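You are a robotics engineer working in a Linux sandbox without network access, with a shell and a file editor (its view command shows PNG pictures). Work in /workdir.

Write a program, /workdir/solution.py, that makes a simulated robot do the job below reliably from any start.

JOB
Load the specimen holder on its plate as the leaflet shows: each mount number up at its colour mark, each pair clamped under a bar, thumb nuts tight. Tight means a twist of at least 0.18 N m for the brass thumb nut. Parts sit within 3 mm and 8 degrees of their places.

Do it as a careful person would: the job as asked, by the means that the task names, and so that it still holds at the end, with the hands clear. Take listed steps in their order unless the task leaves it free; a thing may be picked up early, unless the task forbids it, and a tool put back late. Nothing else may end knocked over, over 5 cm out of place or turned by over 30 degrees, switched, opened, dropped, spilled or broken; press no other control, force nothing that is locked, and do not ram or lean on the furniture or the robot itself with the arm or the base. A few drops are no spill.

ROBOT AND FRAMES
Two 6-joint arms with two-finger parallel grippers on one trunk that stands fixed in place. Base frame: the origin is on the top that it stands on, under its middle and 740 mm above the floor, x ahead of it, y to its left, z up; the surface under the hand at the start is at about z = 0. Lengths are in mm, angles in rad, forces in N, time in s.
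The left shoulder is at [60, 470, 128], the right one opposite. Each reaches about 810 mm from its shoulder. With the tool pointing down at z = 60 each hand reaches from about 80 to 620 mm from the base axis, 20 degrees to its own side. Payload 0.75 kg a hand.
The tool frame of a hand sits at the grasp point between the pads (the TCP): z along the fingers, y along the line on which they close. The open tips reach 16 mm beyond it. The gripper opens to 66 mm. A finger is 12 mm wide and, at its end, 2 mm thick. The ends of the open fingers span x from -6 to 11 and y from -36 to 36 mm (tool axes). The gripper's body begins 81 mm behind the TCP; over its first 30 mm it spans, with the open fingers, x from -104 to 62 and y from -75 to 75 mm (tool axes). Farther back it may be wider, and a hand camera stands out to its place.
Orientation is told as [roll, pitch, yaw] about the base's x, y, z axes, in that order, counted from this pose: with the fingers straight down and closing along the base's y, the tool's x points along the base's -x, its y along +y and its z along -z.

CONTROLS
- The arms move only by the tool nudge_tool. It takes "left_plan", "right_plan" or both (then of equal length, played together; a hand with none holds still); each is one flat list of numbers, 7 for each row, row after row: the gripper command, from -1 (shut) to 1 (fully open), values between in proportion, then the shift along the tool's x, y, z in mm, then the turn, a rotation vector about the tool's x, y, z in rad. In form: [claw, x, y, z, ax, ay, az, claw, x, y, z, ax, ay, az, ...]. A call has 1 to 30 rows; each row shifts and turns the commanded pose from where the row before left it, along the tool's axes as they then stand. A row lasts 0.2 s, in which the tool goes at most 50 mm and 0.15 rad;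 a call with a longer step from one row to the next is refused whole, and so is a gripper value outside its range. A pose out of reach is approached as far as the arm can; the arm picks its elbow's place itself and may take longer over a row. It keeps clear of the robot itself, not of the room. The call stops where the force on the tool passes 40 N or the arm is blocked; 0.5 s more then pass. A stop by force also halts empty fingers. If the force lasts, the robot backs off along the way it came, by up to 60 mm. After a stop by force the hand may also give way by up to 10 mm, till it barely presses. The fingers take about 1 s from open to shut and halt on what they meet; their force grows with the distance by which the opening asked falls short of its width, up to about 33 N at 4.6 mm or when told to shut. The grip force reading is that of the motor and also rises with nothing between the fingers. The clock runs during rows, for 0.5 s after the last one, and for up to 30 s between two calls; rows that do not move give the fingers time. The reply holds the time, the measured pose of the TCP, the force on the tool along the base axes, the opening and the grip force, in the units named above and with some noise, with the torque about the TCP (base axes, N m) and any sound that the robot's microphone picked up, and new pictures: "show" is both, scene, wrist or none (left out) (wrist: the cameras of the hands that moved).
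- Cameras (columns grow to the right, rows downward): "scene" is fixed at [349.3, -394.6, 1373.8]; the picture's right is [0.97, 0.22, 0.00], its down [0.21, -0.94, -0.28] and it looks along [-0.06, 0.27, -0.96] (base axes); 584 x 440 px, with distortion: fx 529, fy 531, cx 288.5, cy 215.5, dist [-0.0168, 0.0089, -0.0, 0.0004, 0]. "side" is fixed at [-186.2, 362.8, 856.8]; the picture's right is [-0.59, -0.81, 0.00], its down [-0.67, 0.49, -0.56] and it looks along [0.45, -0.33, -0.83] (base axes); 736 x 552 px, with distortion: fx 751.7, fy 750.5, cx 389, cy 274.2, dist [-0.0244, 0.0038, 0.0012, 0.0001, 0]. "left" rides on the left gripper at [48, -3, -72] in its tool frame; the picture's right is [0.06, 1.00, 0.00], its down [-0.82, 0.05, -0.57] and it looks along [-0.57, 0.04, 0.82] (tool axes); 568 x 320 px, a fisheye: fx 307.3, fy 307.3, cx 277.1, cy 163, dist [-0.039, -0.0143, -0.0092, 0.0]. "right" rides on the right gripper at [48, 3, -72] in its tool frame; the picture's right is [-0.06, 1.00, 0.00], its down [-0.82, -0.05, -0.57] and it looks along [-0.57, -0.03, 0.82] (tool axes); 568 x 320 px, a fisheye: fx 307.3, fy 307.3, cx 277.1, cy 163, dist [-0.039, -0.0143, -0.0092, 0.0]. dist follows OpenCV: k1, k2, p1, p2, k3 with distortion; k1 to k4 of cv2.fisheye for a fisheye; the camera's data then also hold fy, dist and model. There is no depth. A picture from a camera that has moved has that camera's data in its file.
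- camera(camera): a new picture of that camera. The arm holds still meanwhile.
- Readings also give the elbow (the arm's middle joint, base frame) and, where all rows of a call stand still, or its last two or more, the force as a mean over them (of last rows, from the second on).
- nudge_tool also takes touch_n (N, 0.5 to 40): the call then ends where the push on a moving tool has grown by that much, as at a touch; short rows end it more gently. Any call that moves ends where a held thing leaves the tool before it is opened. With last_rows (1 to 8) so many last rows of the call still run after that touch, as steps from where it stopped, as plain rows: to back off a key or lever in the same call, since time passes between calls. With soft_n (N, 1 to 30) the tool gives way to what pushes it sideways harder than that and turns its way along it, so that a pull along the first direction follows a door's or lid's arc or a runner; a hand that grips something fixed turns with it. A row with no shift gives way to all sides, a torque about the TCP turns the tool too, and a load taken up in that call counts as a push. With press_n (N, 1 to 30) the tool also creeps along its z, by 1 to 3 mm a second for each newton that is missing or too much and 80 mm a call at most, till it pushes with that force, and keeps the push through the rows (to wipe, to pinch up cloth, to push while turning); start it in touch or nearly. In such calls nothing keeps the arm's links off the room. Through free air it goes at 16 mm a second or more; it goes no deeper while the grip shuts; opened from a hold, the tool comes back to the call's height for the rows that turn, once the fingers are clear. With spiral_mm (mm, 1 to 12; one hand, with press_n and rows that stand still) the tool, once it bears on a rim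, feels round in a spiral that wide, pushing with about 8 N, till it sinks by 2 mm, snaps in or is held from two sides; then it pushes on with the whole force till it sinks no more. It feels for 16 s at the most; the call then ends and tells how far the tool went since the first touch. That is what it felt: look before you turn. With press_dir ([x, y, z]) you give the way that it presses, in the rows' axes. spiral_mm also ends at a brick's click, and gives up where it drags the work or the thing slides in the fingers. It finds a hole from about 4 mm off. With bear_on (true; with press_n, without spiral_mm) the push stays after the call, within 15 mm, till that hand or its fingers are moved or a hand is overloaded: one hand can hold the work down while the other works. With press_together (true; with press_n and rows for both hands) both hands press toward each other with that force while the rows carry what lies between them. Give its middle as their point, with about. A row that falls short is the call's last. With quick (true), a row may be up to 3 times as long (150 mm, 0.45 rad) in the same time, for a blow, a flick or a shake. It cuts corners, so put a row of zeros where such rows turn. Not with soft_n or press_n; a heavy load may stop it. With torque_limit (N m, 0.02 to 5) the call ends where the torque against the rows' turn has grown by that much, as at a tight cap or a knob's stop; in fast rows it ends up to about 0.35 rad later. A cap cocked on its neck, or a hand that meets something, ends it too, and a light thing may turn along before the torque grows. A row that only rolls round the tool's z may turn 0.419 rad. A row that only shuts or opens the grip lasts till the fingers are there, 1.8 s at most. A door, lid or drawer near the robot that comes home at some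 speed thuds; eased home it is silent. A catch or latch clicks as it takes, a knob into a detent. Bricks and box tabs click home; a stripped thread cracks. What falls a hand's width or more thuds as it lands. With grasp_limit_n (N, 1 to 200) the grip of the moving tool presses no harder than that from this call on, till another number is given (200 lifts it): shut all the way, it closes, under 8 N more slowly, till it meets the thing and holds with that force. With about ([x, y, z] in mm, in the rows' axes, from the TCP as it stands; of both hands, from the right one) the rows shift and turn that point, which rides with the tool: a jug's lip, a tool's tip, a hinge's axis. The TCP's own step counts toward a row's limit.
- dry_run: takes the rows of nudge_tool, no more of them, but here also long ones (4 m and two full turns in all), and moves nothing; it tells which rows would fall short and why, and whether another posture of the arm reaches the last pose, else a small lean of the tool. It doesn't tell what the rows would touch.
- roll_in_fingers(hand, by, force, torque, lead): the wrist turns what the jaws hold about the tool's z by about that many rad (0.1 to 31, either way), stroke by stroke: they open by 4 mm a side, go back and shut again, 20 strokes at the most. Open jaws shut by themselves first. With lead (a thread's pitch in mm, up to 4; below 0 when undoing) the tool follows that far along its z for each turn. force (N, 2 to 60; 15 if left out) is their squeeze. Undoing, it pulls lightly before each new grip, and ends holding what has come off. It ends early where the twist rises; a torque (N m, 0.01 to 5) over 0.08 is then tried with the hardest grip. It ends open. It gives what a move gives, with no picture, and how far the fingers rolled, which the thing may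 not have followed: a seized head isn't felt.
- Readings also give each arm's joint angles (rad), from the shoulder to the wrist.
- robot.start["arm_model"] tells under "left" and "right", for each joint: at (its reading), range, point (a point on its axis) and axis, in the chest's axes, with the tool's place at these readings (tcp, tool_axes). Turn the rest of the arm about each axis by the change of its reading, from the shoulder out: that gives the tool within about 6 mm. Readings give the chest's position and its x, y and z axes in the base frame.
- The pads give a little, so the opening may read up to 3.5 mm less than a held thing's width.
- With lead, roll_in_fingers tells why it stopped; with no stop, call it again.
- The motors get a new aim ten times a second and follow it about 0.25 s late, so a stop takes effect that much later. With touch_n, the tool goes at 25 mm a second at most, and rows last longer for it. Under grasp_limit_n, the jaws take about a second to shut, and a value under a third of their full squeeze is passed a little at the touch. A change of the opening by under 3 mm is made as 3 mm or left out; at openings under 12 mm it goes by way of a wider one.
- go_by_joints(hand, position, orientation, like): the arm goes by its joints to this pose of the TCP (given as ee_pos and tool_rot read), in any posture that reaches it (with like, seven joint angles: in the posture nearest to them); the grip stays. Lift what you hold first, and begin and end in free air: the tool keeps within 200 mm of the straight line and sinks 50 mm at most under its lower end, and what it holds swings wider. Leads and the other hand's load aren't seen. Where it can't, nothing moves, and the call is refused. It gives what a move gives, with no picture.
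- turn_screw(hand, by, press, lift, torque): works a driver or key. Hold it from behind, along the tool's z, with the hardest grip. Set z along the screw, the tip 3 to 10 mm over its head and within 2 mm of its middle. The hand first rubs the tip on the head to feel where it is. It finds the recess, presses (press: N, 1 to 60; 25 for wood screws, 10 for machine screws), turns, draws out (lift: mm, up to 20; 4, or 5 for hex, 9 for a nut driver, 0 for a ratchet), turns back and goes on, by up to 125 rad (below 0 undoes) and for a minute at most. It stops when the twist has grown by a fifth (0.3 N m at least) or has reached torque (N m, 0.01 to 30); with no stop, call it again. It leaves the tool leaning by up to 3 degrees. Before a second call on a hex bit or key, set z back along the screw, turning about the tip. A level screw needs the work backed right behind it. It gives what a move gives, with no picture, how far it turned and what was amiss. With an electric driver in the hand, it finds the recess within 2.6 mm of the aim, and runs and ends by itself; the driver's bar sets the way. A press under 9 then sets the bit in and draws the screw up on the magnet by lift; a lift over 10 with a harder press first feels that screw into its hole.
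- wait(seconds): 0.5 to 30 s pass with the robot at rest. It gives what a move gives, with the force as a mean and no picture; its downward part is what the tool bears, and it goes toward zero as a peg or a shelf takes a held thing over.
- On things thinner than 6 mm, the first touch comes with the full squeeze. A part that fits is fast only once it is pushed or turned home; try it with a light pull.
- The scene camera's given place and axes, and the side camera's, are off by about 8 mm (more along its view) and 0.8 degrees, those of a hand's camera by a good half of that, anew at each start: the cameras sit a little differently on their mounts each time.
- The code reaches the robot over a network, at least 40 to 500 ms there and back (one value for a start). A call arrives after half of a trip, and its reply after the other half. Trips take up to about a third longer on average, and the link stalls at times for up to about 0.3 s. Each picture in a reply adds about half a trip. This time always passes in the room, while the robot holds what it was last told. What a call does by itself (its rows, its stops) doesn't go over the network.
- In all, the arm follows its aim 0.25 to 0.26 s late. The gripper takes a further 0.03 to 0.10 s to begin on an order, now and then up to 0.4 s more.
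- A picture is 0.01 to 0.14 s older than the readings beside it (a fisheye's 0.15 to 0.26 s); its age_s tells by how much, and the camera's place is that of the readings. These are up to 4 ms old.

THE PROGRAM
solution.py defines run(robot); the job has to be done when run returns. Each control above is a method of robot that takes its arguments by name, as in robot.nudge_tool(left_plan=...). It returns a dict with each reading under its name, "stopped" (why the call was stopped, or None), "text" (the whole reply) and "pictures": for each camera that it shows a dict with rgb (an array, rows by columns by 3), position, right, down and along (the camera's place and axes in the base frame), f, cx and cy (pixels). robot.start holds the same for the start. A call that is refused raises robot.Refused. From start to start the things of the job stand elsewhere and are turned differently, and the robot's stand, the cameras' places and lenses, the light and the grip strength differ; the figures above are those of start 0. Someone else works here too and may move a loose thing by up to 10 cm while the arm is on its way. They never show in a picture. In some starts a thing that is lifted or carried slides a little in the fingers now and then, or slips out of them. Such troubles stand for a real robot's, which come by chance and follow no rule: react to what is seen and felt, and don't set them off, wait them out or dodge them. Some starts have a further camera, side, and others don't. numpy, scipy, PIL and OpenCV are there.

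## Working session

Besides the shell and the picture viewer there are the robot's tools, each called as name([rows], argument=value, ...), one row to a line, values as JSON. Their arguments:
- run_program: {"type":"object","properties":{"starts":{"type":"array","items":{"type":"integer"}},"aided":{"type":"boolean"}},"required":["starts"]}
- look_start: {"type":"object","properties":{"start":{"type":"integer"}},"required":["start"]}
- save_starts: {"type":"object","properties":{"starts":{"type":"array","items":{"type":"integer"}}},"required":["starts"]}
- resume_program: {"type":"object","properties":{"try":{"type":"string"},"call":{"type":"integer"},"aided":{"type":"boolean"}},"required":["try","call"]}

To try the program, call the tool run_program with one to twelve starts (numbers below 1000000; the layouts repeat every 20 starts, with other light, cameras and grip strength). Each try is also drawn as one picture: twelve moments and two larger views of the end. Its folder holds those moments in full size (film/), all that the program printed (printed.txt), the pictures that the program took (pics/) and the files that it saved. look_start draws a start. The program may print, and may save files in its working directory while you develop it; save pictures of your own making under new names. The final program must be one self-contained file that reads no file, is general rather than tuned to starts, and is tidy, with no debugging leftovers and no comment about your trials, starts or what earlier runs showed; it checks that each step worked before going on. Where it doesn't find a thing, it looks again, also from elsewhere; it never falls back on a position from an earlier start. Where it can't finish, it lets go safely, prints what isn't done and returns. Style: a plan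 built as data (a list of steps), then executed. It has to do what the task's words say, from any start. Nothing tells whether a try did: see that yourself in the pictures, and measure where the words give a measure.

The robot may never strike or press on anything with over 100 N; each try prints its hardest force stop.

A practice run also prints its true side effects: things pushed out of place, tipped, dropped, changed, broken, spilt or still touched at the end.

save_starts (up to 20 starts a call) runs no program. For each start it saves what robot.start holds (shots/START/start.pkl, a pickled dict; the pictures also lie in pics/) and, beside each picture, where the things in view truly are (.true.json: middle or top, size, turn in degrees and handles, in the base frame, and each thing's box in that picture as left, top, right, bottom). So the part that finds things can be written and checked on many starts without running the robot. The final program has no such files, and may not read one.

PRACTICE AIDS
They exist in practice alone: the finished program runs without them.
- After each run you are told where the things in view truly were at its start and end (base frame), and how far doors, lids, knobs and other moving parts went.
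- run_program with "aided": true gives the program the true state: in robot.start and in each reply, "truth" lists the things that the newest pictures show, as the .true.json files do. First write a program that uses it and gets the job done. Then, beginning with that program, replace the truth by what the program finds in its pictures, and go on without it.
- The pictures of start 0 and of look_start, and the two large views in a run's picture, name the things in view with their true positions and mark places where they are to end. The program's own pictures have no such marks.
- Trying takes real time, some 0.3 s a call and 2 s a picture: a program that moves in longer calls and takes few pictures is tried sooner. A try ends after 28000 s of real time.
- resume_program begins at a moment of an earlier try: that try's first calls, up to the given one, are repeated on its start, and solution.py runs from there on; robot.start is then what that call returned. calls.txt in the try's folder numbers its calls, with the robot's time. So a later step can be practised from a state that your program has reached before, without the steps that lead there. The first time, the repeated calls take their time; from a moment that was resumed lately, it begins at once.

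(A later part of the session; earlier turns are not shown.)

```bash
cd /workdir && cat src/b_view.py src/d_parts.py
```

```text
# ---------------------------------------------------------------- pictures

class View:
    """A picture, its lens and the pose T of its camera."""

    def __init__(self, picture, T):
        self.rgb, self.T = picture['rgb'], T
        self.f = np.array([picture['f'], picture.get('fy', picture['f'])])
        self.c = np.array([picture['cx'], picture['cy']])
        self.k = np.array(picture.get('dist', np.zeros(5)))
        self.fisheye = picture.get('model') == 'fisheye'
        self.light = cv2.GaussianBlur((self.rgb.astype(np.float32) / 255) ** 2.2, (0, 0), 0.7)
        self.clear = np.zeros(self.rgb.shape[:2], np.uint8)
        self.clear[4:-4, 4:-4] = 1
        if self.fisheye:
            self.clear &= cv2.circle(np.zeros_like(self.clear), self.c.astype(int), int(self.f[0]), 1, -1)

    @property
    def eye(self):
        return self.T[:3, 3]

    def pixels(self, P):
        x, y, z = np.moveaxis((P - self.eye) @ self.T[:3, :3], -1, 0)
        k = self.k
        if self.fisheye:
            r = np.hypot(x, y) + 1e-9
            t = np.minimum(np.arctan2(r, z), 1.25)
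            s = t * np.polyval([k[3], k[2], k[1], k[0], 1], t * t) / r
            u = x * s, y * s
        else:
            x, y = (np.clip(a / np.maximum(z, 1), -1.5, 1.5) for a in (x, y))
            r2 = x * x + y * y
            s = np.polyval([k[4], k[1], k[0], 1], r2)
            u = (x * s + 2 * k[2] * x * y + k[3] * (r2 + 2 * x * x),
                 y * s + 2 * k[3] * x * y + k[2] * (r2 + 2 * y * y))
        return np.stack(u, -1) * self.f + self.c

    def ray(self, pixel):
        u = (np.asarray(pixel, float) - self.c) / self.f
        r = t = np.linalg.norm(u) + 1e-9
        for _ in range(8):
            t = min(1.25, r / np.polyval(np.r_[self.k[3::-1] if self.fisheye else self.k[1::-1], 1], t * t))
        return self.T[:3, :3] @ unit(np.r_[u / r * (np.tan(t) if self.fisheye else t), 1])

    def onto(self, pixel, z):
        d = self.ray(pixel)
        return self.eye + d * (z - self.eye[2]) / min(d[2], -0.05)

    def cover(self, outline):
        """Marks what lies behind a polygon in space as hidden."""
        P = np.vstack([np.linspace(a, b, 20) for a, b in zip(outline, np.roll(outline, -1, 0))])
        polygon = [np.round(self.pixels(P)).astype(np.int32)]
        cv2.fillPoly(self.clear, polygon, 0)
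        cv2.polylines(self.clear, polygon, True, 0, 5)

    def shows(self, P):
        u = np.clip(np.round(self.pixels(P)).astype(int), 0, np.array(self.clear.shape[::-1]) - 1)
        return self.clear[u[..., 1], u[..., 0]] > 0

    def sample(self, pixels):
        return cv2.remap(self.light, pixels.astype(np.float32), None, cv2.INTER_LINEAR,
                         borderMode=cv2.BORDER_REPLICATE)

    def across(self, E):
        """Pixels of edge samples and the directions across them."""
        u = self.pixels(E[:, :3])
        t = unit(self.pixels(E[:, :3] + 0.05 * E[:, 3:]) - u)
        return u, np.c_[-t[:, 1], t[:, 0]]

    def offsets(self, E, reach):
        """For each edge sample: pixels across it per mm, how far off the picture's edge is, and if there is one."""
        u, n = self.across(E)
        s = np.arange(-reach - 1, reach + 1.01, 0.5)
        profile = self.sample(u[:, None] + s[:, None] * n[:, None])
        gain = 116 * (profile.mean(1, keepdims=True) + 0.01) ** -0.545
        slope = np.linalg.norm((profile[:, 2:] - profile[:, :-2]) * gain, axis=2)
        before, here, after, s = slope[:, :-2], slope[:, 1:-1], slope[:, 2:], s[2:-2]
        merit = here * (here >= np.maximum(before, after)) * np.exp(-0.5 * (s / (0.8 * reach)) ** 2)
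        best = np.arange(len(E)), merit.argmax(1)
        bend = before[best] - 2 * here[best] + after[best] - 1e-9
        d = s[best[1]] + 0.5 * np.clip(0.5 * (before[best] - after[best]) / bend, -1, 1)
        g = np.stack([((self.pixels(E[:, :3] + 0.05 * e) - u) * n).sum(1) / 0.05 for e in np.eye(3)], 1)
        return g, d, (merit[best] > 0) & (here[best] > 5)

    @cached_property
    def edge_maps(self):
        """How much each pixel looks like an edge, for eight directions, with a blank border."""
        image = 16 * np.sqrt(cv2.GaussianBlur(self.rgb.astype(np.float32), (0, 0), 0.7) + 10)
        gx, gy = cv2.Sobel(image, cv2.CV_32F, 1, 0) / 8, cv2.Sobel(image, cv2.CV_32F, 0, 1) / 8
        xx, xy, yy = (gx * gx).sum(2), (gx * gy).sum(2), (gy * gy).sum(2)
        turns = [(float(np.cos(k * np.pi / 8)), float(np.sin(k * np.pi / 8))) for k in range(8)]
        slopes = [np.sqrt(np.maximum(xx * c * c + 2 * xy * c * s + yy * s * s, 0)) for c, s in turns]
        maps = []
        for k in range(8):
            m = cv2.dilate(np.clip((slopes[k] - 1.5 * slopes[k - 4]) / 12, 0, 1), np.ones((3, 3)))
            maps.append(np.pad((cv2.GaussianBlur(m, (0, 0), 1.5) - 0.2) * self.clear, BORDER))
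        return np.array(maps)

    def slide(self, E, span):
        """The best shift of the edges in the picture, up to span pixels, after its score."""
        u, n = self.across(E)
        k = np.round(np.arctan2(n[:, 1], n[:, 0]) / (np.pi / 8)).astype(int) % 8
        windows = np.lib.stride_tricks.sliding_window_view(self.edge_maps, (2 * span + 1,) * 2, axis=(1, 2))
        u = np.round(u).astype(int) + BORDER - span
        inside = np.all((u >= 0) & (u < windows.shape[2:0:-1]), axis=1)
        scores = windows[k[inside], u[inside, 1], u[inside, 0]].sum(0)
        row, column = np.unravel_index(scores.argmax(), scores.shape)
        return scores[row, column], np.array([column, row]) - span


BORDER = 90


@dataclass
class Match:
    """How well a model's edges lie on the picture's."""
    hits: int = 0
    share: float = 0.0  # of the samples in view
    quality: float = 0.0  # the same, but near misses count in part and the worst direction counts extra
    information: np.ndarray = None


def fit(view, E, mover, expected, trust, reaches, faint=False):
    """Adjusts the pose of mover (the view itself, or what the edges E belong to) till E lies on the picture's edges.

    Samples that are marked as faint take little from the quality when they are not found.
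    """
    if len(E) < 8:
        return Match()
    start = mover.T
    for reach in reaches:
        now = E if mover is view else moved(mover.T @ inv(start), E)
        g, d, found = view.offsets(now, reach)
        J = np.c_[g, np.cross(now[:, :3] - mover.T[:3, 3], g)] * (-1 if mover is view else 1)
        x = np.zeros(6)
        for _ in range(4):
            w = found / (1 + ((d - J @ x) / (0.25 * reach)) ** 2)
            H = J.T @ (J * w[:, None])
            x = np.linalg.solve(H + trust, J.T @ (w * d) + trust @ gap(expected, mover.T))
        mover.T = nudged(mover.T, x)
    misses = np.abs(d - J @ x) / np.maximum(1, 0.6 * np.linalg.norm(g, axis=1))
    hits, close = found & (misses < 1), found / (1 + misses ** 4)
    weight = np.where(faint, 0.35, np.ones(len(E)))
    facing = (view.across(now)[1] @ np.array([polar(1, a)[:2] for a in np.arange(8) * np.pi / 8]).T) ** 8
    worst = np.min((weight * close @ facing + 1) / (weight @ facing + 2))
    return Match(int(hits.sum()), hits.mean(), 0.7 * np.average(close, weights=weight) + 0.3 * worst, H)


def edges_in(view, things, others=(), shown=True):
    """The edges of things that neither they nor the others hide from the view."""
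    parts = []
    for thing in things:
        E = thing.edges_from(view.eye)
        E = E[view.shows(E[:, :3])] if shown else E
        for other in {*things, *others} - {thing}:
            E = E[~other.hides(E[:, :3], view.eye, -0.3)]
        parts.append(E)
    return np.vstack(parts)


def search_camera(view, things, steps, span):
    """Takes the best of the given changes of the camera's pose, each with the best change of its aim."""
    start, E, tried = view.T, edges_in(view, things, shown=False), []
    for step in steps:
        view.T = step(start)
        score, (du, dv) = view.slide(E, span)
        tried.append((score, view.T @ pose(R=rot([dv / view.f[1], -du / view.f[0], 0]))))
    view.T = max(tried, key=lambda t: t[0])[1]


def locate_camera(view, things, others, trust, reaches=(6, 5, 4)):
    expected = view.T
    fit(view, edges_in(view, things, others), view, expected, trust, reaches)
    return fit(view, edges_in(view, things, others), view, expected, trust, (3, 2, 2))


# ---------------------------------------------------------------- finding the parts

# Tests on a colour's logarithms against the board's wood: red over green, blue over green, and brightness.
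TINTS = {
    'red': lambda r, b, l: (r > 0.62) & (b > -0.6),
    'green': lambda r, b, l: (r < -0.35) & (b < np.minimum(0.4, -0.3 - r)),
    'black': lambda r, b, l: (abs(r + 0.25) < 0.2) & (b > 0.2) & (b < 0.9) & (l < 0.1) | (l < -2.1) & (abs(r) < 0.45),
    'brass': lambda r, b, l: (b < -0.52) & (r > -0.4) & (r < 0.8) & (l > -3.6) | (l > -0.3) & (r < -0.2) & (b < 0.25),
    'steel': lambda r, b, l: (abs(r + 0.3) < 0.25) & (b > 0.25) & (b < 0.9) & (l > -1.2),
    'plate': lambda r, b, l: (r < -0.55) & (b > 0.45) & (l > -2.5),
}
STOCK = {('disc', 'steel'): 1, ('bar', 'black'): 3, ('mount', 'red'): 2, ('mount', 'green'): 2,
         ('mount', 'black'): 2, ('nut', 'brass'): 3}
LIKENESS = {'disc': 0.57, 'mount': 0.72, 'bar': 0.7, 'nut': 0.67}  # the least score of a true find
WOOD = np.array([(x, y, BOARD_TOP) for x in range(-112, 116, 8) for y in range(-392, 393, 8)])
LEAFLET = Thing('leaflet', Shape([box(40, 213, -20, 330, (40, 0))]), pose((127, 0, 0), rot(Y * 36 * DEG)))


def in_sight(view, P, things, margin):
    shown = view.shows(P)
    for thing in things:
        shown[shown] = ~thing.hides(P[shown], view.eye, margin)
    return shown


def wood_colour(view, things):
    """The logarithm of the board's colour in this view, or None if it shows too little of it."""
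    P = WOOD[(np.abs(WOOD[:, :2]).max(1) > PLATE_HALF + 12) & (np.linalg.norm(WOOD - view.eye, axis=1) < 350)]
    P = P[in_sight(view, P, [BOARD], -0.3) & in_sight(view, P, things, 3)]
    return np.median(np.log(view.sample(view.pixels(P[None]))[0] + 0.003), axis=0) if len(P) > 30 else None


def shades(view, P):
    """The colours at points, in the terms of TINTS."""
    red, green, blue = np.moveaxis(np.log(view.sample(view.pixels(P)) + 0.003) - view.wood, -1, 0)
    return np.array([red - green, blue - green, (red + green + blue) / 3])


def tinted(view, P, colour):
    """Which of the points (an array of rows of them) show that colour."""
    return TINTS[colour](*shades(view, P))


def inside(view, thing, others):
    """A row of points that show a thing, from just inside its edges."""
    return (thing.p + 0.78 * (edges_in(view, [thing], others)[:, :3] - thing.p))[None]


def has_colour(view, thing, others):
    """Whether a thing shows its colour and, if it is the disc, its marks where they belong."""
    if thing.kind == 'disc':
        patch = np.array(list(itertools.product((-3, 0, 3), (-7, 0, 7), (DISC_TOP,))))
        shares = []
        for colour in ('red', 'green'):
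            P = apply(thing.T @ flat(polar(60, MARKS[colour]), MARKS[colour]), patch)
            P = P[in_sight(view, P, others, 1) & in_sight(view, P, [thing], -0.3)]
            if len(P) > 3:
                shares.append(tinted(view, P[None], colour).mean())
        return bool(shares) and np.mean(shares) > 0.5
    P = inside(view, thing, others)
    if P.size == 0 or thing.sort == ('mount', 'black') and tinted(view, (P + thing.p) / 2, 'plate').mean() > 0.2:
        return False  # the plate shows through an empty pocket, which is otherwise much like a black mount
    return tinted(view, P, thing.colour).mean() > (0.22 if thing.colour == 'brass' else 0.4)  # a nut may gleam white


def beside(view, E, mm):
    """Far points on the lines of sight that pass edge samples at that distance, on either side."""
    rays = E[:, :3] - view.eye
    aside = mm * unit(np.cross(rays, E[:, 3:]))
    return view.eye + 1.5 * np.vstack([rays + aside, rays - aside])


def stands_out(view, thing, others):
    """Whether a thing's colour ends at its outline."""
    P = beside(view, edges_in(view, [thing], others), 4)
    P = P[in_sight(view, P, [thing, *others], 2)]
    if len(P) == 0:
        return True
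    own = np.median(shades(view, inside(view, thing, others))[:, 0], axis=1)
    return np.all(np.abs(shades(view, P[None])[:, 0].T - own) < (0.22, 0.35, 0.9), axis=1).mean() < 0.3


def is_double(view, thing, others):
    """Whether a thing is only the likeness of another one of its colour that lies behind it."""
    P = view.eye + 1.5 * (inside(view, thing, others)[0] - view.eye)
    return np.any([t.hides(P, view.eye, 1) for t in others if t.colour == thing.colour], axis=0).mean() > 0.65


def is_reversed(view, mount, others):
    """Whether the view shows a mount's number where its steel face was thought to be, or the other way round."""
    facing, angles = unit(view.eye - mount.p) @ mount.T[:3, 2], np.arange(24) * np.pi / 12
    P = apply(mount.T, [[polar(r, a, 11 * np.sign(facing)) for a in angles] for r in (4.5, 5.5, 6.5, 12)])
    if abs(facing) < 0.25 or not in_sight(view, P[2], others, 1).all():
        return False
    shade = np.log(view.sample(view.pixels(P)) + 0.02)
    strip = np.abs(np.exp(2j * angles) @ shade[:3].mean(0)).max() / len(angles)
    inset = np.percentile(np.abs(shade[1:3].mean(0) - np.median(shade[3], axis=0)).max(1), 25)
    return strip > 0.11 if facing < 0 else strip < 0.1 and inset > 0.1 + strip


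def exposure(view, thing, others):
    """The share of a thing's outline that the view shows."""
    return len(edges_in(view, [thing], others)) / len(thing.edges_from(view.eye))


def align(view, thing, others, trust, expected=None, reaches=(5, 4, 3)):
    """Moves a thing to where the view shows it and tells how well it fits there."""
    expected = thing.T if expected is None else expected
    fit(view, edges_in(view, [thing], others), thing, expected, trust, reaches)
    E, faint = edges_in(view, [thing], others), False
    if thing.colour == 'black':  # its edges hardly show against itself or other black things
        dark = [t for t in (thing, *others) if t.colour == 'black']
        faint = np.any([t.hides(beside(view, E, 1), view.eye, 0) for t in dark], axis=0).reshape(2, -1).all(0)
    return fit(view, E, thing, expected, trust, (3, 2, 2), faint)


def slid(view, thing, pixels):
    """The thing's pose after a move at its own height by which its picture moves so far."""
    return shifted(thing.T, view.onto(view.pixels(thing.p) + pixels, thing.p[2]) - thing.p)


class Relief:
    """The heights of upright things on a grid over the bench; low and high allow for a cell of doubt sideways."""
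    CELL, SIZE = 2.0, np.array([300, 560])
    GRID = np.dstack([CELL * (np.moveaxis(np.indices(SIZE), 0, -1) - SIZE / 2), np.zeros(SIZE)])

    def __init__(self, things, under=None):
        self.top = np.zeros(self.SIZE) if under is None else under.top.copy()
        for thing in things:
            (x0, y0), (x1, y1) = np.transpose(self.cells(thing.p + np.outer((-1, 1), [thing.shape.radius + 4] * 3)))
            top = self.top[x0:x1, y0:y1]
            top[:] = np.maximum(top, thing.top_under(self.GRID[x0:x1, y0:y1].reshape(-1, 3)).reshape(top.shape))
        self.low, self.high = cv2.erode(self.top, np.ones((3, 3))), cv2.dilate(self.top, np.ones((3, 3)))

    def cells(self, P):
        return tuple(np.moveaxis(np.clip(np.round(P[..., :2] / self.CELL + self.SIZE / 2), 0, self.SIZE - 1).astype(int), -1, 0))

    def clearance(self, P):
        """How far a set of points (or each of several sets) is above the ground."""
        return np.min(P[..., 2] - self.low[self.cells(P)], axis=-1)

    def carries(self, P, centre, within):
        """Whether a set of points (or each of several sets) touches the ground on all sides of its centre."""
        touching = P[..., 2] - self.high[self.cells(P)] < within
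        outward = (P - centre[..., None, :]) @ np.array([polar(1, a) for a in np.arange(8) * np.pi / 4]).T
        return np.all(np.any(touching[..., None] & (outward > -1), axis=-2), axis=-1)


BARE = Relief([BOARD, RACKS])


def squared(thing):
    """The thing's pose, turned the short way onto a side on which it can lie."""
    up = thing.T[2, :3]
    sides = {'disc': [Z], 'bar': [Z, -Z, Y, -Y]}.get(thing.kind, [Z, -Z, unit(up * (1, 1, 0))])
    side = thing.T[:3, :3] @ max(sides, key=lambda side: side @ up)
    return pose(thing.p, rot(unit(np.cross(side, Z)) * np.arccos(min(1, side[2]))) @ thing.T[:3, :3])


def lies_flat(thing):
    return np.linalg.norm(gap(squared(thing), thing.T)) < 2.5 * DEG


FLAT = spread(np.array([6, 6, 0.25]), np.array([0.05, 0.05, 10]))
TILTED, FREE = spread(np.array([6, 6, 0.7]), 10), spread(np.array([6, 6, 5]), 10)


def rest_flat(view, thing, ground, others):
    """The fits of a thing that lies squarely on each level along the line of sight that would carry it."""
    thing = thing.at(squared(thing))
    body, pixel = thing.points - thing.p, view.pixels(thing.p)
    centres = np.array([view.onto(pixel, z - body[:, 2].min()) for z in range(0, 76, 3)])
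    fits = []
    for level in np.unique(ground.low[ground.cells(centres[:, None] + body)].max(1)):
        there = thing.at(pose(view.onto(pixel, level - body[:, 2].min()), thing.T[:3, :3]))
        if ground.clearance(there.points) > -1 and ground.carries(there.points, there.p, 1.5):
            there.score = align(view, there, others, FLAT).quality
            fits += [there] * bool(ground.carries(there.points, there.p, 1.5))
    return fits


def rest_tilted(view, thing, ground, others):
    """The fit of a thing at its tilt, moved along the line of sight till the ground carries it, if it can."""
    shifts = np.array(sorted(range(-14, 15), key=abs))[:, None] * unit(thing.p - view.eye)
    P = thing.points + shifts[:, None]
    carried = (ground.clearance(P) > -0.5) & ground.carries(P, thing.p + shifts, 2)
    thing = thing.at(shifted(thing.T, shifts[carried.argmax()]))
    thing.score = align(view, thing, others, TILTED).quality - (0.08 if carried.any() else 0.22)
    if thing.kind == 'mount' and np.hypot(*thing.p[:2]) < 55 and thing.points[:, 2].min() < PLATE_TOP + DISC_TOP - 3:
        thing.score += 0.1  # some of its edges are lost in the dark of a pocket
    return thing


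def rested(view, thing, ground, others):
    """A loose thing fitted to the view so that it rests on something, with the score of that fit."""
    fits = rest_flat(view, thing, ground, others) if lies_flat(thing) else []
    if not any(t.score > 0.82 for t in fits):
        free = thing.at(max(fits, key=lambda t: t.score, default=thing).T)
        align(view, free, others, FREE, reaches=(9, 7, 5, 4, 3) if thing.kind == 'disc' else (5, 4, 3))
        if np.linalg.norm(gap(squared(free), free.T)) < 15 * DEG:
            fits += rest_flat(view, free, ground, others)
        fits.append(rest_tilted(view, free, ground, others))
    return max(fits, key=lambda t: t.score)


def is_real(view, thing, ground, others, leniency):
    """Whether a fitted thing is more than a chance likeness."""
    print_behind = LEAFLET.hides(view.eye + 2 * (thing.p - view.eye)[None], view.eye, 0)[0]
    leniency = min(leniency, 0.04) if abs(thing.p[1]) > BOARD_HALF[1] else leniency  # other things lie about there
    return (thing.score + leniency > LIKENESS[thing.kind] + 0.08 * print_behind and has_colour(view, thing, others)
            and (thing.score > 0.8 or stands_out(view, thing, others))
            and min(ground.clearance(thing.points), LEAFLET.distance(thing.points).min()) > -3.5)


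def is_sure(thing):
    return thing.score > LIKENESS[thing.kind] + 0.05 and not thing.doubted


def postures(kind):
    """The ways in which a part may lie, roughly: the usual ones, then the others."""
    def turned(step, tilts, axis=Y, period=360):
        return [rot(Z * a * DEG) @ rot(axis * t * DEG) for t in tilts for a in range(0, period, step)]
    return {'disc': [turned(6, [0])],
            'bar': [turned(10, [0], period=180), turned(10, [90], X, 180) + turned(12, [20, 40]) + turned(12, [40], X)],
            'mount': [[np.eye(3)], turned(30, [25, 55]) + turned(20, [90], period=180)],
            'nut': [[np.eye(3)], turned(30, [30, 60, 120, 150]) + turned(20, [90]) + [rot(Y * np.pi)]]}[kind]


def recognise(view, kind, colour, pixel, ground, others, leniency):
    """The part of that sort which the view shows near the pixel, or None."""
    found = []
    for rank, turns in enumerate(postures(kind)):
        tried = []
        for R in turns:
            thing = Thing(kind, SHAPES[kind], pose(view.onto(pixel, 25), R), colour)
            for _ in range(2):
                thing.T = pose(view.onto(pixel, thing.p[2] - 0.7 * ground.clearance(thing.points)), R)
            span = int(4 + 0.55 * thing.shape.radius * view.f[0] / np.linalg.norm(thing.p - view.eye))
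            E = edges_in(view, [thing])
            if len(E) > 25:
                score, shift = view.slide(E, min(span, 44))
                tried.append((score / len(E) ** 0.5, thing.at(slid(view, thing, shift))))
        for _, thing in sorted(tried, key=lambda t: -t[0])[:3 + 5 * rank]:
            thing = rested(view, thing, ground, others)
            whole = exposure(view, thing, []) > (0.7 if lies_flat(thing) or kind == 'disc' else 0.85)
            if (whole and exposure(view, thing, others) > 0.5 and is_real(view, thing, ground, others, leniency)
                    and not is_double(view, thing, others)):
                found.append(thing)
        if any(thing.score > LIKENESS[kind] + 0.1 for thing in found):
            break
    return max(found, key=lambda thing: thing.score, default=None)


def blobs(view, kind, colour, hiding):
    """Pixels at the middles of patches of that colour and about the size of that part, on the board and round it."""
    size = {'disc': 100, 'bar': 22}.get(kind, 26)
    x, y = np.meshgrid(*(np.arange(-250, 251, 2.0) + middle for middle in np.clip(view.eye[:2], (-80, -320), (80, 320))))
    P = np.dstack([x, y, np.full_like(x, 22)])
    near = np.hypot(x - view.eye[0], y - view.eye[1]) < 1.2 * (view.eye[2] - 22)
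    near[near] = view.shows(P[near])
    near &= tinted(view, P, colour)
    near[near] = in_sight(view, P[near], hiding, 2)
    density, around = (cv2.GaussianBlur(near.astype(np.float32), (0, 0), size / k) for k in (7, 3))
    density -= 0.6 * around
    peaks = (density > 0.25) & (density >= cv2.dilate(density, np.ones((int(size / 2) | 1,) * 2)))
    patches, spots = cv2.connectedComponents(near.astype(np.uint8))[1], []
    for peak in np.argwhere(peaks)[np.argsort(-density[peaks])]:
        p, patch = P[tuple(peak)], P[patches == patches[tuple(peak)]]
        if kind == 'bar' and len(patch) < 500:
            p = patch.mean(0)
        if all(np.linalg.norm(p - other) > size / 2 for other in spots):
            spots.append(p)
    return [view.pixels(p) for p in spots[:10]]
```

```bash
cd /workdir && cat src/e_station.py
```

```text
# ---------------------------------------------------------------- the station

SIDES = {'left': 1, 'right': -1}
BENCH = Thing('bench', Shape([box(2000, 2000, -100, 0)]), np.eye(4))
# Room that the hands keep out of when they can: round the board for strange things, and on it for parts not yet seen.
AROUND = Shape([box(2000, 1000, -100, 62, (0, y)) for y in (-1415, 1415)] + [box(1000, 2000, -100, 62, (1290, 0))])
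UNSEEN = Shape(AROUND.solids + [box(2000, 2000, -100, BOARD_TOP + 22)])

# Looks over an arm's own half of the board, from which it also learns its errors:
# x, y toward its own side, height, yaw toward its own side, lean (mm, degrees).
LESSONS = [(-30, 60, 190, 0, 0), (-30, 60, 160, -85, 0), (-60, 60, 110, -40, -18), (-40, 55, 130, 60, 15),
           (0, 200, 150, 90, 0), (0, 300, 150, 90, 0), (0, 390, 150, 90, 0), (-30, 330, 120, -20, -12)]


def gaze(p, height, yaw, lean=0.0, angle=24 * DEG):
    """The tool pose from which the hand's camera sees p, `height` beyond the grasp point, between the fingers."""
    return hand_pose(p, yaw, lean) @ pose(((72 + height) * np.tan(angle) - 48, 0, -height))


def find_board(picture):
    """Where the robot's base stands in the work's frame, by a fixed camera's picture, or None."""
    given = given_pose(picture)
    view = View(picture, shifted(given, -320 * X))
    wide = itertools.product((-60, 60), range(-240, 241, 120), range(-12, 13, 3))
    search_camera(view, [BOARD], [lambda T, s=s: flat((s[0], s[1], 0), s[2] * DEG) @ T for s in wide], 44)
    close = itertools.product((-30, 0, 30), (-1.5, 0, 1.5))
    search_camera(view, [BOARD], [lambda T, s=s: flat(Z * s[0], s[1] * DEG) @ T for s in close], 10)
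    match = locate_camera(view, [BOARD], [], spread(60, 3))
    if match.hits < 200:
        return None
    board = given @ inv(view.T)
    return inv(flat(board[:3, 3] * (1, 1, 0), yaw_of(board)))


def search_hand_camera(view, things, wide):
    """Finds a hand camera's pose from far off."""
    rolled = lambda shift, roll: lambda T: shifted(T, shift) @ flat((0, 0, 0), roll * DEG)
    places = (-25, 0, 25) if wide else (0,)
    search_camera(view, things, [rolled((x, y, z), roll) for x in places for y in places
                                 for z in (-16, 0, 16) for roll in range(-8, 9, 2)], 44)
    search_camera(view, things, [rolled((x, y, z), roll) for x in (-8, 0, 8) for y in (-8, 0, 8)
                                 for z in (-7, 0, 7) for roll in (-1.2, 0, 1.2)], 20)
    return locate_camera(view, things, [], spread(15, 5), (8, 6, 5, 4, 4))


class Station:
    """The arms, and what is known of the things on the bench."""

    def __init__(self, robot):
        self.robot, self.arms = robot, {side: Arm(robot, side) for side in SIDES}
        self.loose, self.placed, self.wood, self.last_seen = [], [], {}, {}
        self.held = self.hold = None  # the part in a hand and its pose in the tool's frame
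        self.busy = set(SIDES)
        self.in_view = []  # the loose parts that the last look showed
        self.leniency = 0.0  # toward poor likenesses; it grows when a search is in vain
        self.lost = None  # a part that has to be found again, where it was last

    # -- getting about

    def obstacles(self):
        """All that is in the way; first the two things that are too tall to pass over."""
        mast = Thing('mast', Shape([cylinder(65, 0, 1500)]), self.arms['left'].base)
        return [LEAFLET, mast, BENCH, BOARD, RACKS] + self.placed + self.loose

    def room(self, P, without=None):
        """How near the points come to each obstacle."""
        return np.array([t.distance(P).min() for t in self.obstacles() if t is not without])

    def travel(self, arm, goal):
        """Takes the hand up, across and down to the goal, no higher than the things on the way ask for."""
        if self.busy - {arm.side}:
            self.park(self.arms[(self.busy - {arm.side}).pop()])
        self.busy.add(arm.side)
        self.cross(arm, goal)

    def cross(self, arm, goal):
        start, P = arm.tool, hand_points(max(arm.grip, arm.opening))
        if self.held:
            P = np.vstack([P, apply(self.hold, self.held.shape.points)])
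        far = np.linalg.norm(gap(goal, start)[:3])
        margins = np.full(len(self.obstacles()), 9 + min(9, far / 35))
        margins[:2] = np.min([margins] + [self.room(apply(T, P)) - 2 for T in (start, goal)], axis=0)[:2]
        for by_the_middle, height in itertools.product((False, True), range(50, 300, 6)):
            up, down = arm.climb(start, height), arm.climb(goal, height)[::-1] + [goal]
            middle = shifted(down[0], (up[-1][:3, 3] - down[0][:3, 3]) / 2)
            middle[0, 3] = -50
            over = [middle] * by_the_middle + down[:1]
            swept = np.vstack([apply(arm.tool_at(q), P) for q in arm.path(over, 18, up[-1])])
            if UNSEEN.distance(swept).min() > margins[-1] and np.all(self.room(swept) > margins):
                break
        else:
            raise NoWay(f'the {arm.side} hand finds no free way')
        joints = arm.path(up, 14) + arm.path(over, 35, up[-1]) + arm.path(down[1:], 14, down[0])
        arm.drive(joints, min(0.5 + far / 200, 1))
        log('  crossed', round(far), height, gap(arm.tool, goal)[:3])  #dev

    def park(self, arm):
        self.cross(arm, arm.base @ hand_pose((80, 270 * SIDES[arm.side], 220)))
        self.busy.discard(arm.side)

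    def visit(self, arm, T):
        """Takes the empty hand to a pose to look from, if it can be there."""
        P = apply(T, hand_points(OPEN))
        if arm.joints_for(T) is None or min(self.room(P).min(), UNSEEN.distance(P).min()) < 15:
            return False
        arm.grip = OPEN
        with suppress(NoWay):
            self.travel(arm, T)
            return True
        return False

    # -- looking

    def look(self, arm):
        """Takes a picture with a hand and brings all that it shows up to date."""
        view, others, self.in_view = arm.picture(), self.placed + self.loose, []
        if self.held:
            self.sight_held(arm, view)
            others = others + [self.held]
        if len(arm.sightings) < 3:
            match = search_hand_camera(view, [BOARD], wide=not arm.sightings)
        else:
            match = locate_camera(view, [BOARD], others, spread(2.5, 0.6), (7, 5, 4))
        predicted = arm.tool @ arm.mount
        log('  look', arm.side, match.hits, round(match.share, 2), gap(view.T, predicted)[:3], gap(view.T, predicted)[3:] / DEG)  #dev
        if match.share > 0.6 and match.hits > (40 if len(arm.sightings) >= 3 else 70):
            arm.learn(view, match)
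        view.T = arm.tool @ arm.mount
        if self.held:
            self.held.T = arm.tool @ self.hold
        wood = wood_colour(view, others)
        view.wood = self.wood[arm.side] = self.wood.get(arm.side) if wood is None else wood
        if len(arm.sightings) >= 3 and view.wood is not None:
            ground = Relief(self.placed, BARE)
            self.track(view, ground)
            self.detect(view, ground)
            for thing in self.in_view:
                if thing.kind == 'mount' and is_reversed(view, thing, self.others(thing)):
                    log('   reversed', thing.colour, thing.p, truth(thing))  #dev
                    thing.T = thing.T @ pose(R=DOWN)
        return view

    def others(self, thing=None):
        return [t for t in self.placed + self.loose + [self.held] if t and t is not thing]

    def known(self, sort):
        return [t for t in self.others() if t.sort == sort]

    def track(self, view, ground):
        """Refits the loose parts in view, and forgets those that are no longer there."""
        for thing in list(self.loose):
            others = self.others(thing)
            shown = exposure(view, thing, others)
            if np.linalg.norm(thing.p - view.eye) > 260 or shown < (0.35 if thing.kind == 'disc' else 0.6):
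                continue
            fitted, coloured = rested(view, thing, ground, others), has_colour(view, thing, others)
            real = is_real(view, fitted, ground, others, self.leniency + 0.08)
            if coloured and not (real and is_sure(fitted)):
                anew = recognise(view, *thing.sort, view.pixels(thing.p), ground, others, self.leniency)
                if anew and (not real or anew.score > fitted.score + 0.04):
                    fitted, real = anew, True
            if real:
                thing.take_over(fitted)
                self.in_view.append(thing)
            elif shown > 0.75 and not (coloured and is_sure(thing)):
                log('   forget', thing.kind, thing.colour, thing.p, round(fitted.score, 2))  #dev
                self.forget(thing)
            else:
                thing.score -= 0.06

    def forget(self, thing):
        self.loose.remove(thing)
        if thing.score > LIKENESS[thing.kind] or thing.sort not in self.last_seen:
            self.last_seen[thing.sort] = thing.p

    def detect(self, view, ground):
        """Looks for parts of the sorts of which not all are surely known."""
        for sort, count in STOCK.items():
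            if sum(t not in self.loose or is_sure(t) for t in self.known(sort)) >= count:
                continue
            explained = lambda: [t for t in self.others() if t.colour == sort[1] and (t not in self.loose or t in self.in_view)]
            for pixel in blobs(view, *sort, [LEAFLET] + explained()):
                if not any(t.hides(view.onto(pixel, 0)[None], view.eye, 0)[0] for t in explained() if t in self.loose):
                    sure = [t for t in self.others() if t not in self.loose or t in self.in_view and is_sure(t)]
                    self.note(recognise(view, *sort, pixel, ground, sure, self.leniency))
            for thing in sorted(self.known(sort), key=lambda t: (t in self.loose, t.doubted, -t.score))[count:]:
                self.loose.remove(thing)

    def note(self, thing):
        """Takes in a new find, in the place of any poorer ones that it overlaps."""
        merit = lambda t: np.inf if t not in self.loose + [thing] else t.score - LIKENESS[t.kind] + (t.kind == 'disc')
        in_pocket = lambda t: t in self.loose and 'disc' in (t.kind, thing.kind) and np.linalg.norm(t.p - thing.p) < 60
        rivals = [t for t in self.others() if thing and (t.distance(thing.points).min() < -3.5 or in_pocket(t))]
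        if thing and all(merit(t) < merit(thing) for t in rivals):
            log('   found', *thing.sort, thing.p, round(tilt_of(thing.T) / DEG), round(thing.score, 2))  #dev
            same = next((t for t in rivals if t.sort == thing.sort), thing)
            same.take_over(thing)
            self.loose = [t for t in self.loose if t not in rivals] + [same]
            self.in_view = [t for t in self.in_view if t not in rivals] + [same]

    def sight_held(self, arm, view):
        """Measures how the held part sits between the fingers."""
        expected = arm.tool @ self.hold
        fits = []
        for slip in (0, 1):
            trust = spread(np.array([0.8, 0.5, 0.4 + 3 * slip]), np.array([1, 1.5 + 5 * slip, 1.5]), arm.tool[:3, :3])
            thing = self.held.at(expected)
            if slip:
                thing.T = slid(view, thing, view.slide(edges_in(view, [thing]), 24)[1])
            thing.score = align(view, thing, [], trust, expected).quality - 0.06 * slip
            fits.append(thing)
        best = max(fits, key=lambda t: t.score)
        log('   loose', gap(inv(arm.tool) @ fits[1].T, self.hold)[:3], gap(inv(arm.tool) @ fits[1].T, self.hold)[3:] / DEG, true_gap(self.held.at(expected), arm.tool))  #dev
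        log('   held', [round(t.score, 2) for t in fits], gap(inv(arm.tool) @ best.T, self.hold)[:3], gap(inv(arm.tool) @ best.T, self.hold)[3:] / DEG, 'at', (inv(arm.tool) @ best.T)[:3, 3])  #dev
        if best.score > 0.5:
            self.hold = inv(arm.tool) @ best.T
        self.held.T = arm.tool @ self.hold

    def get_bearings(self):
        """Finds the board, and lets each arm look over its half of it."""
        base = None
        for picture in (self.robot.start['pictures'].get(name) for name in ('scene', 'side')):
            base = find_board(picture) if base is None and picture else base
        if base is None:
            raise Trouble('the work board is not to be seen')
        for arm in self.arms.values():
            arm.base = arm.rough_base = base
        for side, arm in self.arms.items():
            for x, y, height, yaw, lean in LESSONS:
                if self.visit(arm, gaze((x, y * SIDES[side], 20), height, yaw * SIDES[side] * DEG, lean * DEG)):
                    if len(arm.finger_sightings) < 2:
                        arm.sight_fingers()
                    self.look(arm)
            if len(arm.sightings) < 4 or not arm.finger_sightings:
                raise Trouble(f'the {side} hand cannot get its bearings')

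    def look_at(self, p, height, yaw):
        """Looks at a point with the handier arm, if either can; the yaw counts toward that arm's own side."""
        for arm in sorted(self.arms.values(), key=lambda arm: -p[1] * SIDES[arm.side] - 80 * (arm.side in self.busy)):
            if self.visit(arm, gaze(p, height, yaw * SIDES[arm.side] * DEG)):
                return self.look(arm)

    def search(self, near, found):
        """Looks round, from near a point outward, till found() holds. A doubtful find gets a second look."""
        grid = [np.array([x, y, 20.0]) for x in range(-250, 251, 100) for y in range(-540, 541, 90)]
        grid.sort(key=lambda p: np.linalg.norm(p - near))
        for heading in (0, 90, -90):
            for p, height, yaw in [(near, 110, yaw) for yaw in (0, 90, -90)] + [(p, 150, heading) for p in grid]:
                if found():
                    return
                known = list(self.loose)
                self.look_at(p, height, yaw)
                for thing in [t for t in self.loose if t not in known and not is_sure(t)]:
                    any(self.look_at(thing.p, 100, other) for other in (0, 90, -90) if other != yaw)
            self.leniency = min(self.leniency + 0.04, 0.1)
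        if not found():
            raise Trouble('it is not to be seen')

    def find(self, sort):
        """The loose parts of a sort; if one was lost, or none is surely known, the hands first look for it."""
        loose = lambda: [t for t in self.known(sort) if t in self.loose]
        if self.lost:
            lost, self.lost = self.lost, None
            self.search(lost.p * (1, 1, 0) + 20 * Z, lambda: len(self.known(lost.sort)) == STOCK[lost.sort])
        self.search(self.last_seen.get(sort, 20 * Z), lambda: not all(t.doubted for t in loose()))
        return loose()
```

```bash
cd /workdir && sed -n 1,300p src/f_job.py
```

```text
# ---------------------------------------------------------------- handling

@dataclass(frozen=True)
class Handling:
    width: float  # between the pads
    grip: float  # how far over its origin it is gripped
    foot: float  # how far under its origin it ends
    entry: float  # how far it slides into its seat
    grips: int  # degrees between the ways to grip it
    turns: int  # degrees between the ways it fits its seat
    leans: tuple = (0, -12, 12, -20, 20)  # of the fingers against its axis, as it goes in
    makeshifts: tuple = ()  # how far along its x and z the grip may be moved where the usual one has no room


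HANDLING = {'disc': Handling(24, 24.5, 0, 16, 15, 360),
            'mount': Handling(30, 6.5, 11, 9, 15, 15, makeshifts=((0, -6.5), (0, -13))),
            'bar': Handling(16, 1.5, 5, 17, 180, 180, makeshifts=((-9, 0), (9, 0), (-17, 0), (17, 0), (-24, 0), (24, 0))),
            'nut': Handling(26, 2, 7.5, 7, 15, 15, (0,))}
PAD = np.array([0.5, 0, 11.5])  # the spot between the pads that comes to the gripped spot
STRAIGHT = {kind: inv(hand_pose(Z * how.grip) @ pose(-PAD)) for kind, how in HANDLING.items()}  # plain holds
ON_AXIS, MID_PAD = np.array([0, 0, 11.5]), np.array([2.2, 0, 11])  # such spots to spin a nut, and to twist it hard
HOVER = pose((10, 0, -32))  # from where the hand looks at what it is about to take
TIPS = sorted(range(-30, 31, 6), key=abs) + [-90, 90, -80, 80, -100, 100]  # degrees from upright to leave a part at
SWING = 2.8  # how far the wrist rolls either way to turn a nut
PITCH, STARTED = 1.0, 5.2  # the thread's, and how far over its seat a nut is after its first turn
SEATED, FIRM, TIGHT = 0.08, 0.13, 0.18  # twists of a nut, N m


@dataclass(frozen=True, eq=False)
class Step:
    """What is to be done with a part of a sort at a seat on the board (the disc) or on the disc (all others)."""
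    name: str
    action: str
    sort: tuple
    seat: np.ndarray


PLAN = [Step('disc onto the pins', 'put', ('disc', 'steel'), pose(Z * PLATE_TOP))]
PLAN += [Step(f'{c} mount {i + 1} into its pocket', 'put', ('mount', c), pose(p + Z * (LEDGE + 11)))
         for c in MARKS for i, p in enumerate(POCKETS[c])]
PLAN += [Step(f'bar over the {c} pair', 'put', ('bar', 'black'), flat(p + Z * (LEDGE + 27), MARKS[c] + np.pi / 2))
         for c, p in STUDS.items()]
PLAN += [Step(f'nut {what} over the {c} pair', action, ('nut', 'brass'), pose(p + Z * (LEDGE + 39.5)))
         for c, p in STUDS.items() for action, what in (('put', 'onto the stud'), ('tighten', 'tight'))]


def is_upright(part):
    return tilt_of(part.T) < 9 * DEG


def is_askew(hold):
    return tilt_of(hold) < 159 * DEG


def by_its_faces(hold):
    """Whether it is a hold on a bar that stood on its narrow side."""
    return abs(hold[1, 2]) > 0.7


def width_of(part, hold):
    return 10 if by_its_faces(hold) else HANDLING[part.kind].width


class Job(Station):

    def __init__(self, robot):
        super().__init__(robot)
        self.done = {}  # the names of the steps that are done, with their parts

    # -- choosing how to move a part

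    def strain(self, arm, T, part, width, stroke, spare=0, wrist=0.0):
        """How awkward it is for the hand to take or leave a part at this pose; infinite if it cannot.

        Each finger needs room for its stroke. With spare, the part may also sit in them a little other than planned.
        """
        stretch = max(arm.stretch(T), arm.stretch(shifted(T, Z * 45)))
        if T[2, 2] > -0.6 or stretch > 0.99 - 0.015 * spare:
            return np.inf
        hand = hand_points(width + 2 * stroke, stroke)
        P = apply(T, hand)
        room = self.room(P, part)
        q = arm.joints_for(T, 0.99) if room.min() > 1.2 * spare - 0.2 else None
        if q is None or not (arm.reaches(shifted(T, Z * 65), q) and arm.reaches(T @ HOVER, q)):
            return np.inf
        by_leaflet = LEAFLET.distance(np.vstack([P, apply(T @ HOVER, hand)])).min()
        if by_leaflet < 4 or q[2] > 2.68 or abs(q[3]) > 1.3 or q[4] < 0.6:
            return np.inf
        overhang = 0.04 * (AROUND.distance(P) < 4) @ np.maximum(1, -30 - hand[:, 2])
        crowding = np.sum(np.maximum(0, 7 - room) ** 2) + 0.3 * max(0, 22 - by_leaflet) ** 2 + overhang
        bending = 2 * (arm.links.roll_sense * q[5] - wrist) ** 2 + 20 * q[3] ** 2 + 200 * max(0, 0.9 - q[4]) ** 2
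        return crowding + bending + 30 * (1 + T[2, 2]) + 800 * max(0, stretch - 0.94)

    def grasps(self, arm, part, leans):
        """The ways for an arm to take a part, the best first: strain, tool pose in the part's frame, lean to its axis."""
        how, ways, top = HANDLING[part.kind], [], np.eye(4)
        if part.kind == 'bar' and abs(part.T[2, 1]) > 0.7:
            top = pose(R=rot(-X * np.copysign(np.pi / 2, part.T[2, 1]))) @ pose(3 * Z)
        grips = [(x, z, shallow) for shallow in (0, 2, 4) for x, z in ((0, 0), *how.makeshifts)]
        for lean, turn in itertools.product(leans, range(0, 360, how.grips)):
            for x, z, shallow in (grip for grip in grips if not (is_upright(part) and grip[1])):
                grasp = top @ hand_pose((x, 0, how.grip + z), turn * DEG, lean * DEG) @ pose(-PAD - Z * shallow)
                T = part.T @ grasp
                if abs(T[2, 1]) > (0.72 if part.kind == 'bar' else 0.5) or T[2, 2] > -0.6 or arm.stretch(T) > 1:
                    break
                strain = self.strain(arm, T, part, width_of(part, inv(grasp)), 6, spare=1)
                if strain < np.inf:
                    strain += 150 * sum(alike(T, tried, 20, 35) for tried in arm.in_vain)
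                    ways.append((strain + 100 * T[2, 1] ** 2 + 3 * abs(lean) + 4 * abs(x) + 40 * shallow, grasp, lean))
                    break
        return sorted(ways, key=lambda way: way[0])

    def placing(self, arm, part, hold, seat, period, tips=(0,), **terms):
        """The least strain of leaving a part at a seat, and the part's pose for it in the seat's frame.

        It may be turned by any multiple of the period, and tipped by one of the given angles: so little that it
        falls upright or, as a last resort, onto its side and facing so that it can be taken anew.
        """
        best, foot, width = (np.inf, None), HANDLING[part.kind].foot, width_of(part, hold)
        for tip in tips:
            tipped, lying = part.at(pose(R=rot((X if by_its_faces(hold) else hold[1, :3]) * tip * DEG))), abs(tip) > 45
            tipped.T[2, 3] = -foot - tipped.points[:, 2].min()
            risk = 3 * abs(wrap(tip, 90)) + 300 * lying
            if risk < best[0] and apply(tipped.T @ inv(hold), hand_points(width))[:, 2].min() > -foot - 3:
                for turn in range(0, 360, period):
                    offset = flat((0, 0, 0), turn * DEG) @ tipped.T
                    strain = risk + self.strain(arm, seat @ offset @ inv(hold), part, width, 4, **terms)
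                    if lying and strain < best[0]:
                        strain += self.slant(arm, part, seat @ offset)
                    best = min(best, (strain, offset), key=lambda b: b[0])
        return best

    def slant(self, arm, part, T):
        """The strain of taking a part that lies on its side at T, with the hand leaning toward its top."""
        top = np.arctan2(T[1, 2], T[0, 2])
        hands = [hand_pose(T[:3, 3], top + turn, lean * DEG) @ pose(-PAD) for turn, lean in ((0, 40), (np.pi, -40))]
        return min(self.strain(arm, hand, part, HANDLING[part.kind].width, 6) for hand in hands)

    def free_spots(self, part):
        """Upright poses at which a part may be left for the while, the nearest first."""
        foot, things = HANDLING[part.kind].foot, [t for t in self.loose if t is not part]
        spots = [flat((x, y, BOARD_TOP + foot), np.pi / 2)
                 for x in (-111, -65, -20, 25, 70) for y in range(-360, 361, 20)
                 if x < -100 or y < -120 or 250 < y < 290 and part.kind != 'bar']
        spots = [T for T in spots + [flat((0, 195, RACK_TOP + foot))] * (part.kind == 'disc')
                 if BARE.clearance(part.at(T).points) > -1 and BARE.carries(part.at(T).points, T[:3, 3], 1)
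                 and all(t.distance(part.at(T).points).min() > (8 if part.kind == 'disc' else 22) for t in things)]
        return sorted(spots, key=lambda T: np.linalg.norm(T[:3, 3] - part.p))

    def stopover(self, arm, part, hold, takers=(), bound=np.inf):
        """The least strain of leaving a part where one of the takers reaches it, and the spot, if that is under the bound."""
        best, askew, tried = (bound, None), is_askew(hold), 0
        for spot in self.free_spots(part):
            stretch = min((other.stretch(shifted(hand_pose(spot[:3, 3]), Z * 60)) for other in takers if not askew), default=0)
            cost = np.linalg.norm(spot[:3, 3] - part.p) / 12 + 900 * max(0, stretch - 0.93)
            may_roll_off = askew and part.kind != 'bar' and (spot[0, 3] < -100 or spot[1, 3] < -345)
            if stretch < 0.97 and cost < best[0] and not may_roll_off and tried < 4:
                cost += self.leaving(arm, part, hold, spot, spare=1)[0]
                best, tried = min(best, (cost, spot), key=lambda b: b[0]), tried + (cost < np.inf)
        return best

    def leaving(self, arm, part, hold, spot, **terms):
        """As placing, for a spot on the board; there the finger tips may touch down first."""
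        tips = (-44, 44) if by_its_faces(hold) else TIPS if is_askew(hold) else (0,)
        return self.placing(arm, part, hold, shifted(spot, 3 * Z), HANDLING[part.kind].grips, tips, **terms)

    def takers(self, part, seat):
        """The arms that can put an upright part into a seat."""
        how = HANDLING[part.kind]
        return [arm for arm in self.arms.values()
                if self.placing(arm, part, STRAIGHT[part.kind], seat, min(how.turns, how.grips), spare=1)[0] < np.inf]

    def choose(self, parts, seat, daring=False):
        """The part, arm and grasp to go on with, and a spot on the way if it cannot go straight to its seat; or None.

        With daring, even a part that stands upright may be taken at any lean.
        """
        how = HANDLING[parts[0].kind]
        ways = []
        for part, arm in itertools.product(parts, self.arms.values()):
            grasps = self.grasps(arm, part, how.leans if is_upright(part) and not daring else range(-180, 180, 10))
            if how.turns == how.grips == 15:  # round: its turn in the hand does not matter at the seat
                grasps = {lean: (strain, grasp, lean) for strain, grasp, lean in reversed(grasps)}.values()
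            extra = 100 * max(0, 0.7 - part.score) + 500 * part.doubted + 5 * (arm.side not in self.busy)
            ways += [(strain + extra, part, arm, grasp, lean) for strain, grasp, lean in grasps]
        ways.sort(key=lambda way: way[0])
        best, choice = np.inf, None
        for strain, part, arm, grasp, lean in ways:
            if strain < best and abs(lean) <= max(how.leans):
                strain += self.placing(arm, part, inv(grasp), seat, how.turns, spare=1)[0]
                if strain < best:
                    best, choice = strain, (part, arm, grasp, None)
        takers = [] if choice else self.takers(parts[0], seat)
        for strain, part, arm, grasp, lean in ways * bool(takers):
            if strain < best:
                cost, spot = self.stopover(arm, part, inv(grasp), takers, best - strain)
                if spot is not None:
                    best, choice = strain + cost, (part, arm, grasp, spot)
        return choice

    # -- taking and leaving

    def pick(self, arm, part, grasp):
        """Takes a part, unless a close look shows it other than it seemed."""
        width, seemed = width_of(part, inv(grasp)), part.T
        for attempt in range(2):
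            arm.grip = width + 12
            self.travel(arm, seemed @ grasp @ HOVER)
            self.look(arm)
            if attempt or part in self.in_view or part not in self.loose:
                break
            self.search(part.p, lambda: part in self.in_view or part not in self.loose)
        T = part.T @ grasp
        log(' pick', part.kind, part.colour, part.p, round(part.score, 2), 'change', gap(part.T, seemed)[:3], gap(part.T, seemed)[3:] / DEG, truth(part))  #dev
        if part not in self.loose or not alike(part.T, seemed, 8, 10) or self.strain(arm, T, part, width, 6) == np.inf:
            return False
        arm.move(T @ pose(-Z * 18), T @ pose(-Z * 4), pace=10)
        if not alike(arm.tool, T @ pose(-Z * 4), 10, 4):
            raise Trouble('something is in the way of the hand')
        arm.settle(T, 1.3)
        log('   at', gap(T, arm.tool)[:3])  #dev
        arm.set_grip(0)
        log('   gripped', arm.opening, arm.reply[arm.side + '_grasp_force'])  #dev
        self.forget(part)
        if not -5 < arm.opening - width < 2:
            raise Trouble('the fingers did not close on it')
        self.held, self.hold = part, inv(arm.tool) @ part.T
        self.hold[1, 3] -= apply(self.hold @ grasp, PAD)[1]
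        return True

    def carry(self, arm, T):
        """Takes the held part to a pose and looks from there."""
        self.travel(arm, T @ inv(self.hold))
        self.check_grip(arm)
        return self.look(arm)

    def check_grip(self, arm):
        if arm.opening < width_of(self.held, self.hold) - 6:
            self.lost, self.held = self.held.at(arm.tool @ self.hold), None
            raise Trouble('it slipped out of the fingers')

    def let_go(self, arm, width):
        """Opens the fingers as far as there is room, and draws the hand back."""
        roomy = self.room(apply(arm.tool, hand_points(width + 12))).min() > 1.5
        arm.set_grip(width + (12 if roomy else 7))
        arm.retreat()

    def set_down(self, arm, spot):
        """Leaves the held part at a free spot."""
        part = self.held
        for attempt in range(2):
            offset = self.leaving(arm, part, self.hold, spot)[1]
            if offset is None or any(t.distance(part.at(spot).points).min() < 6 for t in self.loose):
                raise Trouble('there is no room to put it down')
            if attempt == 0:
                self.carry(arm, shifted(spot @ offset, Z * 22))
        for height in (8, 3, -1.5):
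            lag = self.lower(arm, spot @ offset, height, 0.5 * (height > 0))
            self.check_grip(arm)
            if lag > 6:
                raise Trouble('something is in the way')
        part.T = arm.tool @ self.hold
        log(' set down', part.p, round(tilt_of(part.T) / DEG), truth(part))  #dev
        part.T = squared(part.at(pose(part.p, (spot @ offset)[:3, :3])))
        part.T, self.held = shifted(part.T, -Z * BARE.clearance(part.points)), None
        self.loose.append(part)
        self.let_go(arm, width_of(part, self.hold))
        self.look(arm)

    def fetch(self, step):
        """Gets a part for this step into a hand that can put it in its seat."""
        for leg in range(10):
            parts, seat = self.find(step.sort), self.host().T @ step.seat
            in_the_way = [[part] for part in parts if np.abs(part.p[:2]).max() < PLATE_HALF]
            choices = (self.choose(some, seat, daring) for some in in_the_way + [parts] for daring in (False, True))
            choice = next(filter(None, choices), None)
            if choice is None:
                for part in parts:
                    part.doubted = True
                break
            part, arm, grasp, spot = choice
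            log('choose', arm.side, part.p, round(tilt_of(part.T) / DEG), 'hand', round(180 - tilt_of(part.T @ grasp) / DEG), 'lean', round(180 - tilt_of(grasp) / DEG), spot is not None and spot[:3, 3])  #dev
            arm.in_vain.append(part.T @ grasp)
            if self.pick(arm, part, grasp):
                arm.in_vain.pop()
                if spot is None:
                    return arm
                self.set_down(arm, spot)
        raise Trouble('it cannot be got hold of')

    # -- putting parts in

    def host(self):
        """What the next part goes onto."""
        return self.placed[0] if self.placed else BOARD

    def sight_host(self, view):
        """The pose of what the next part goes onto, as this view shows it."""
```

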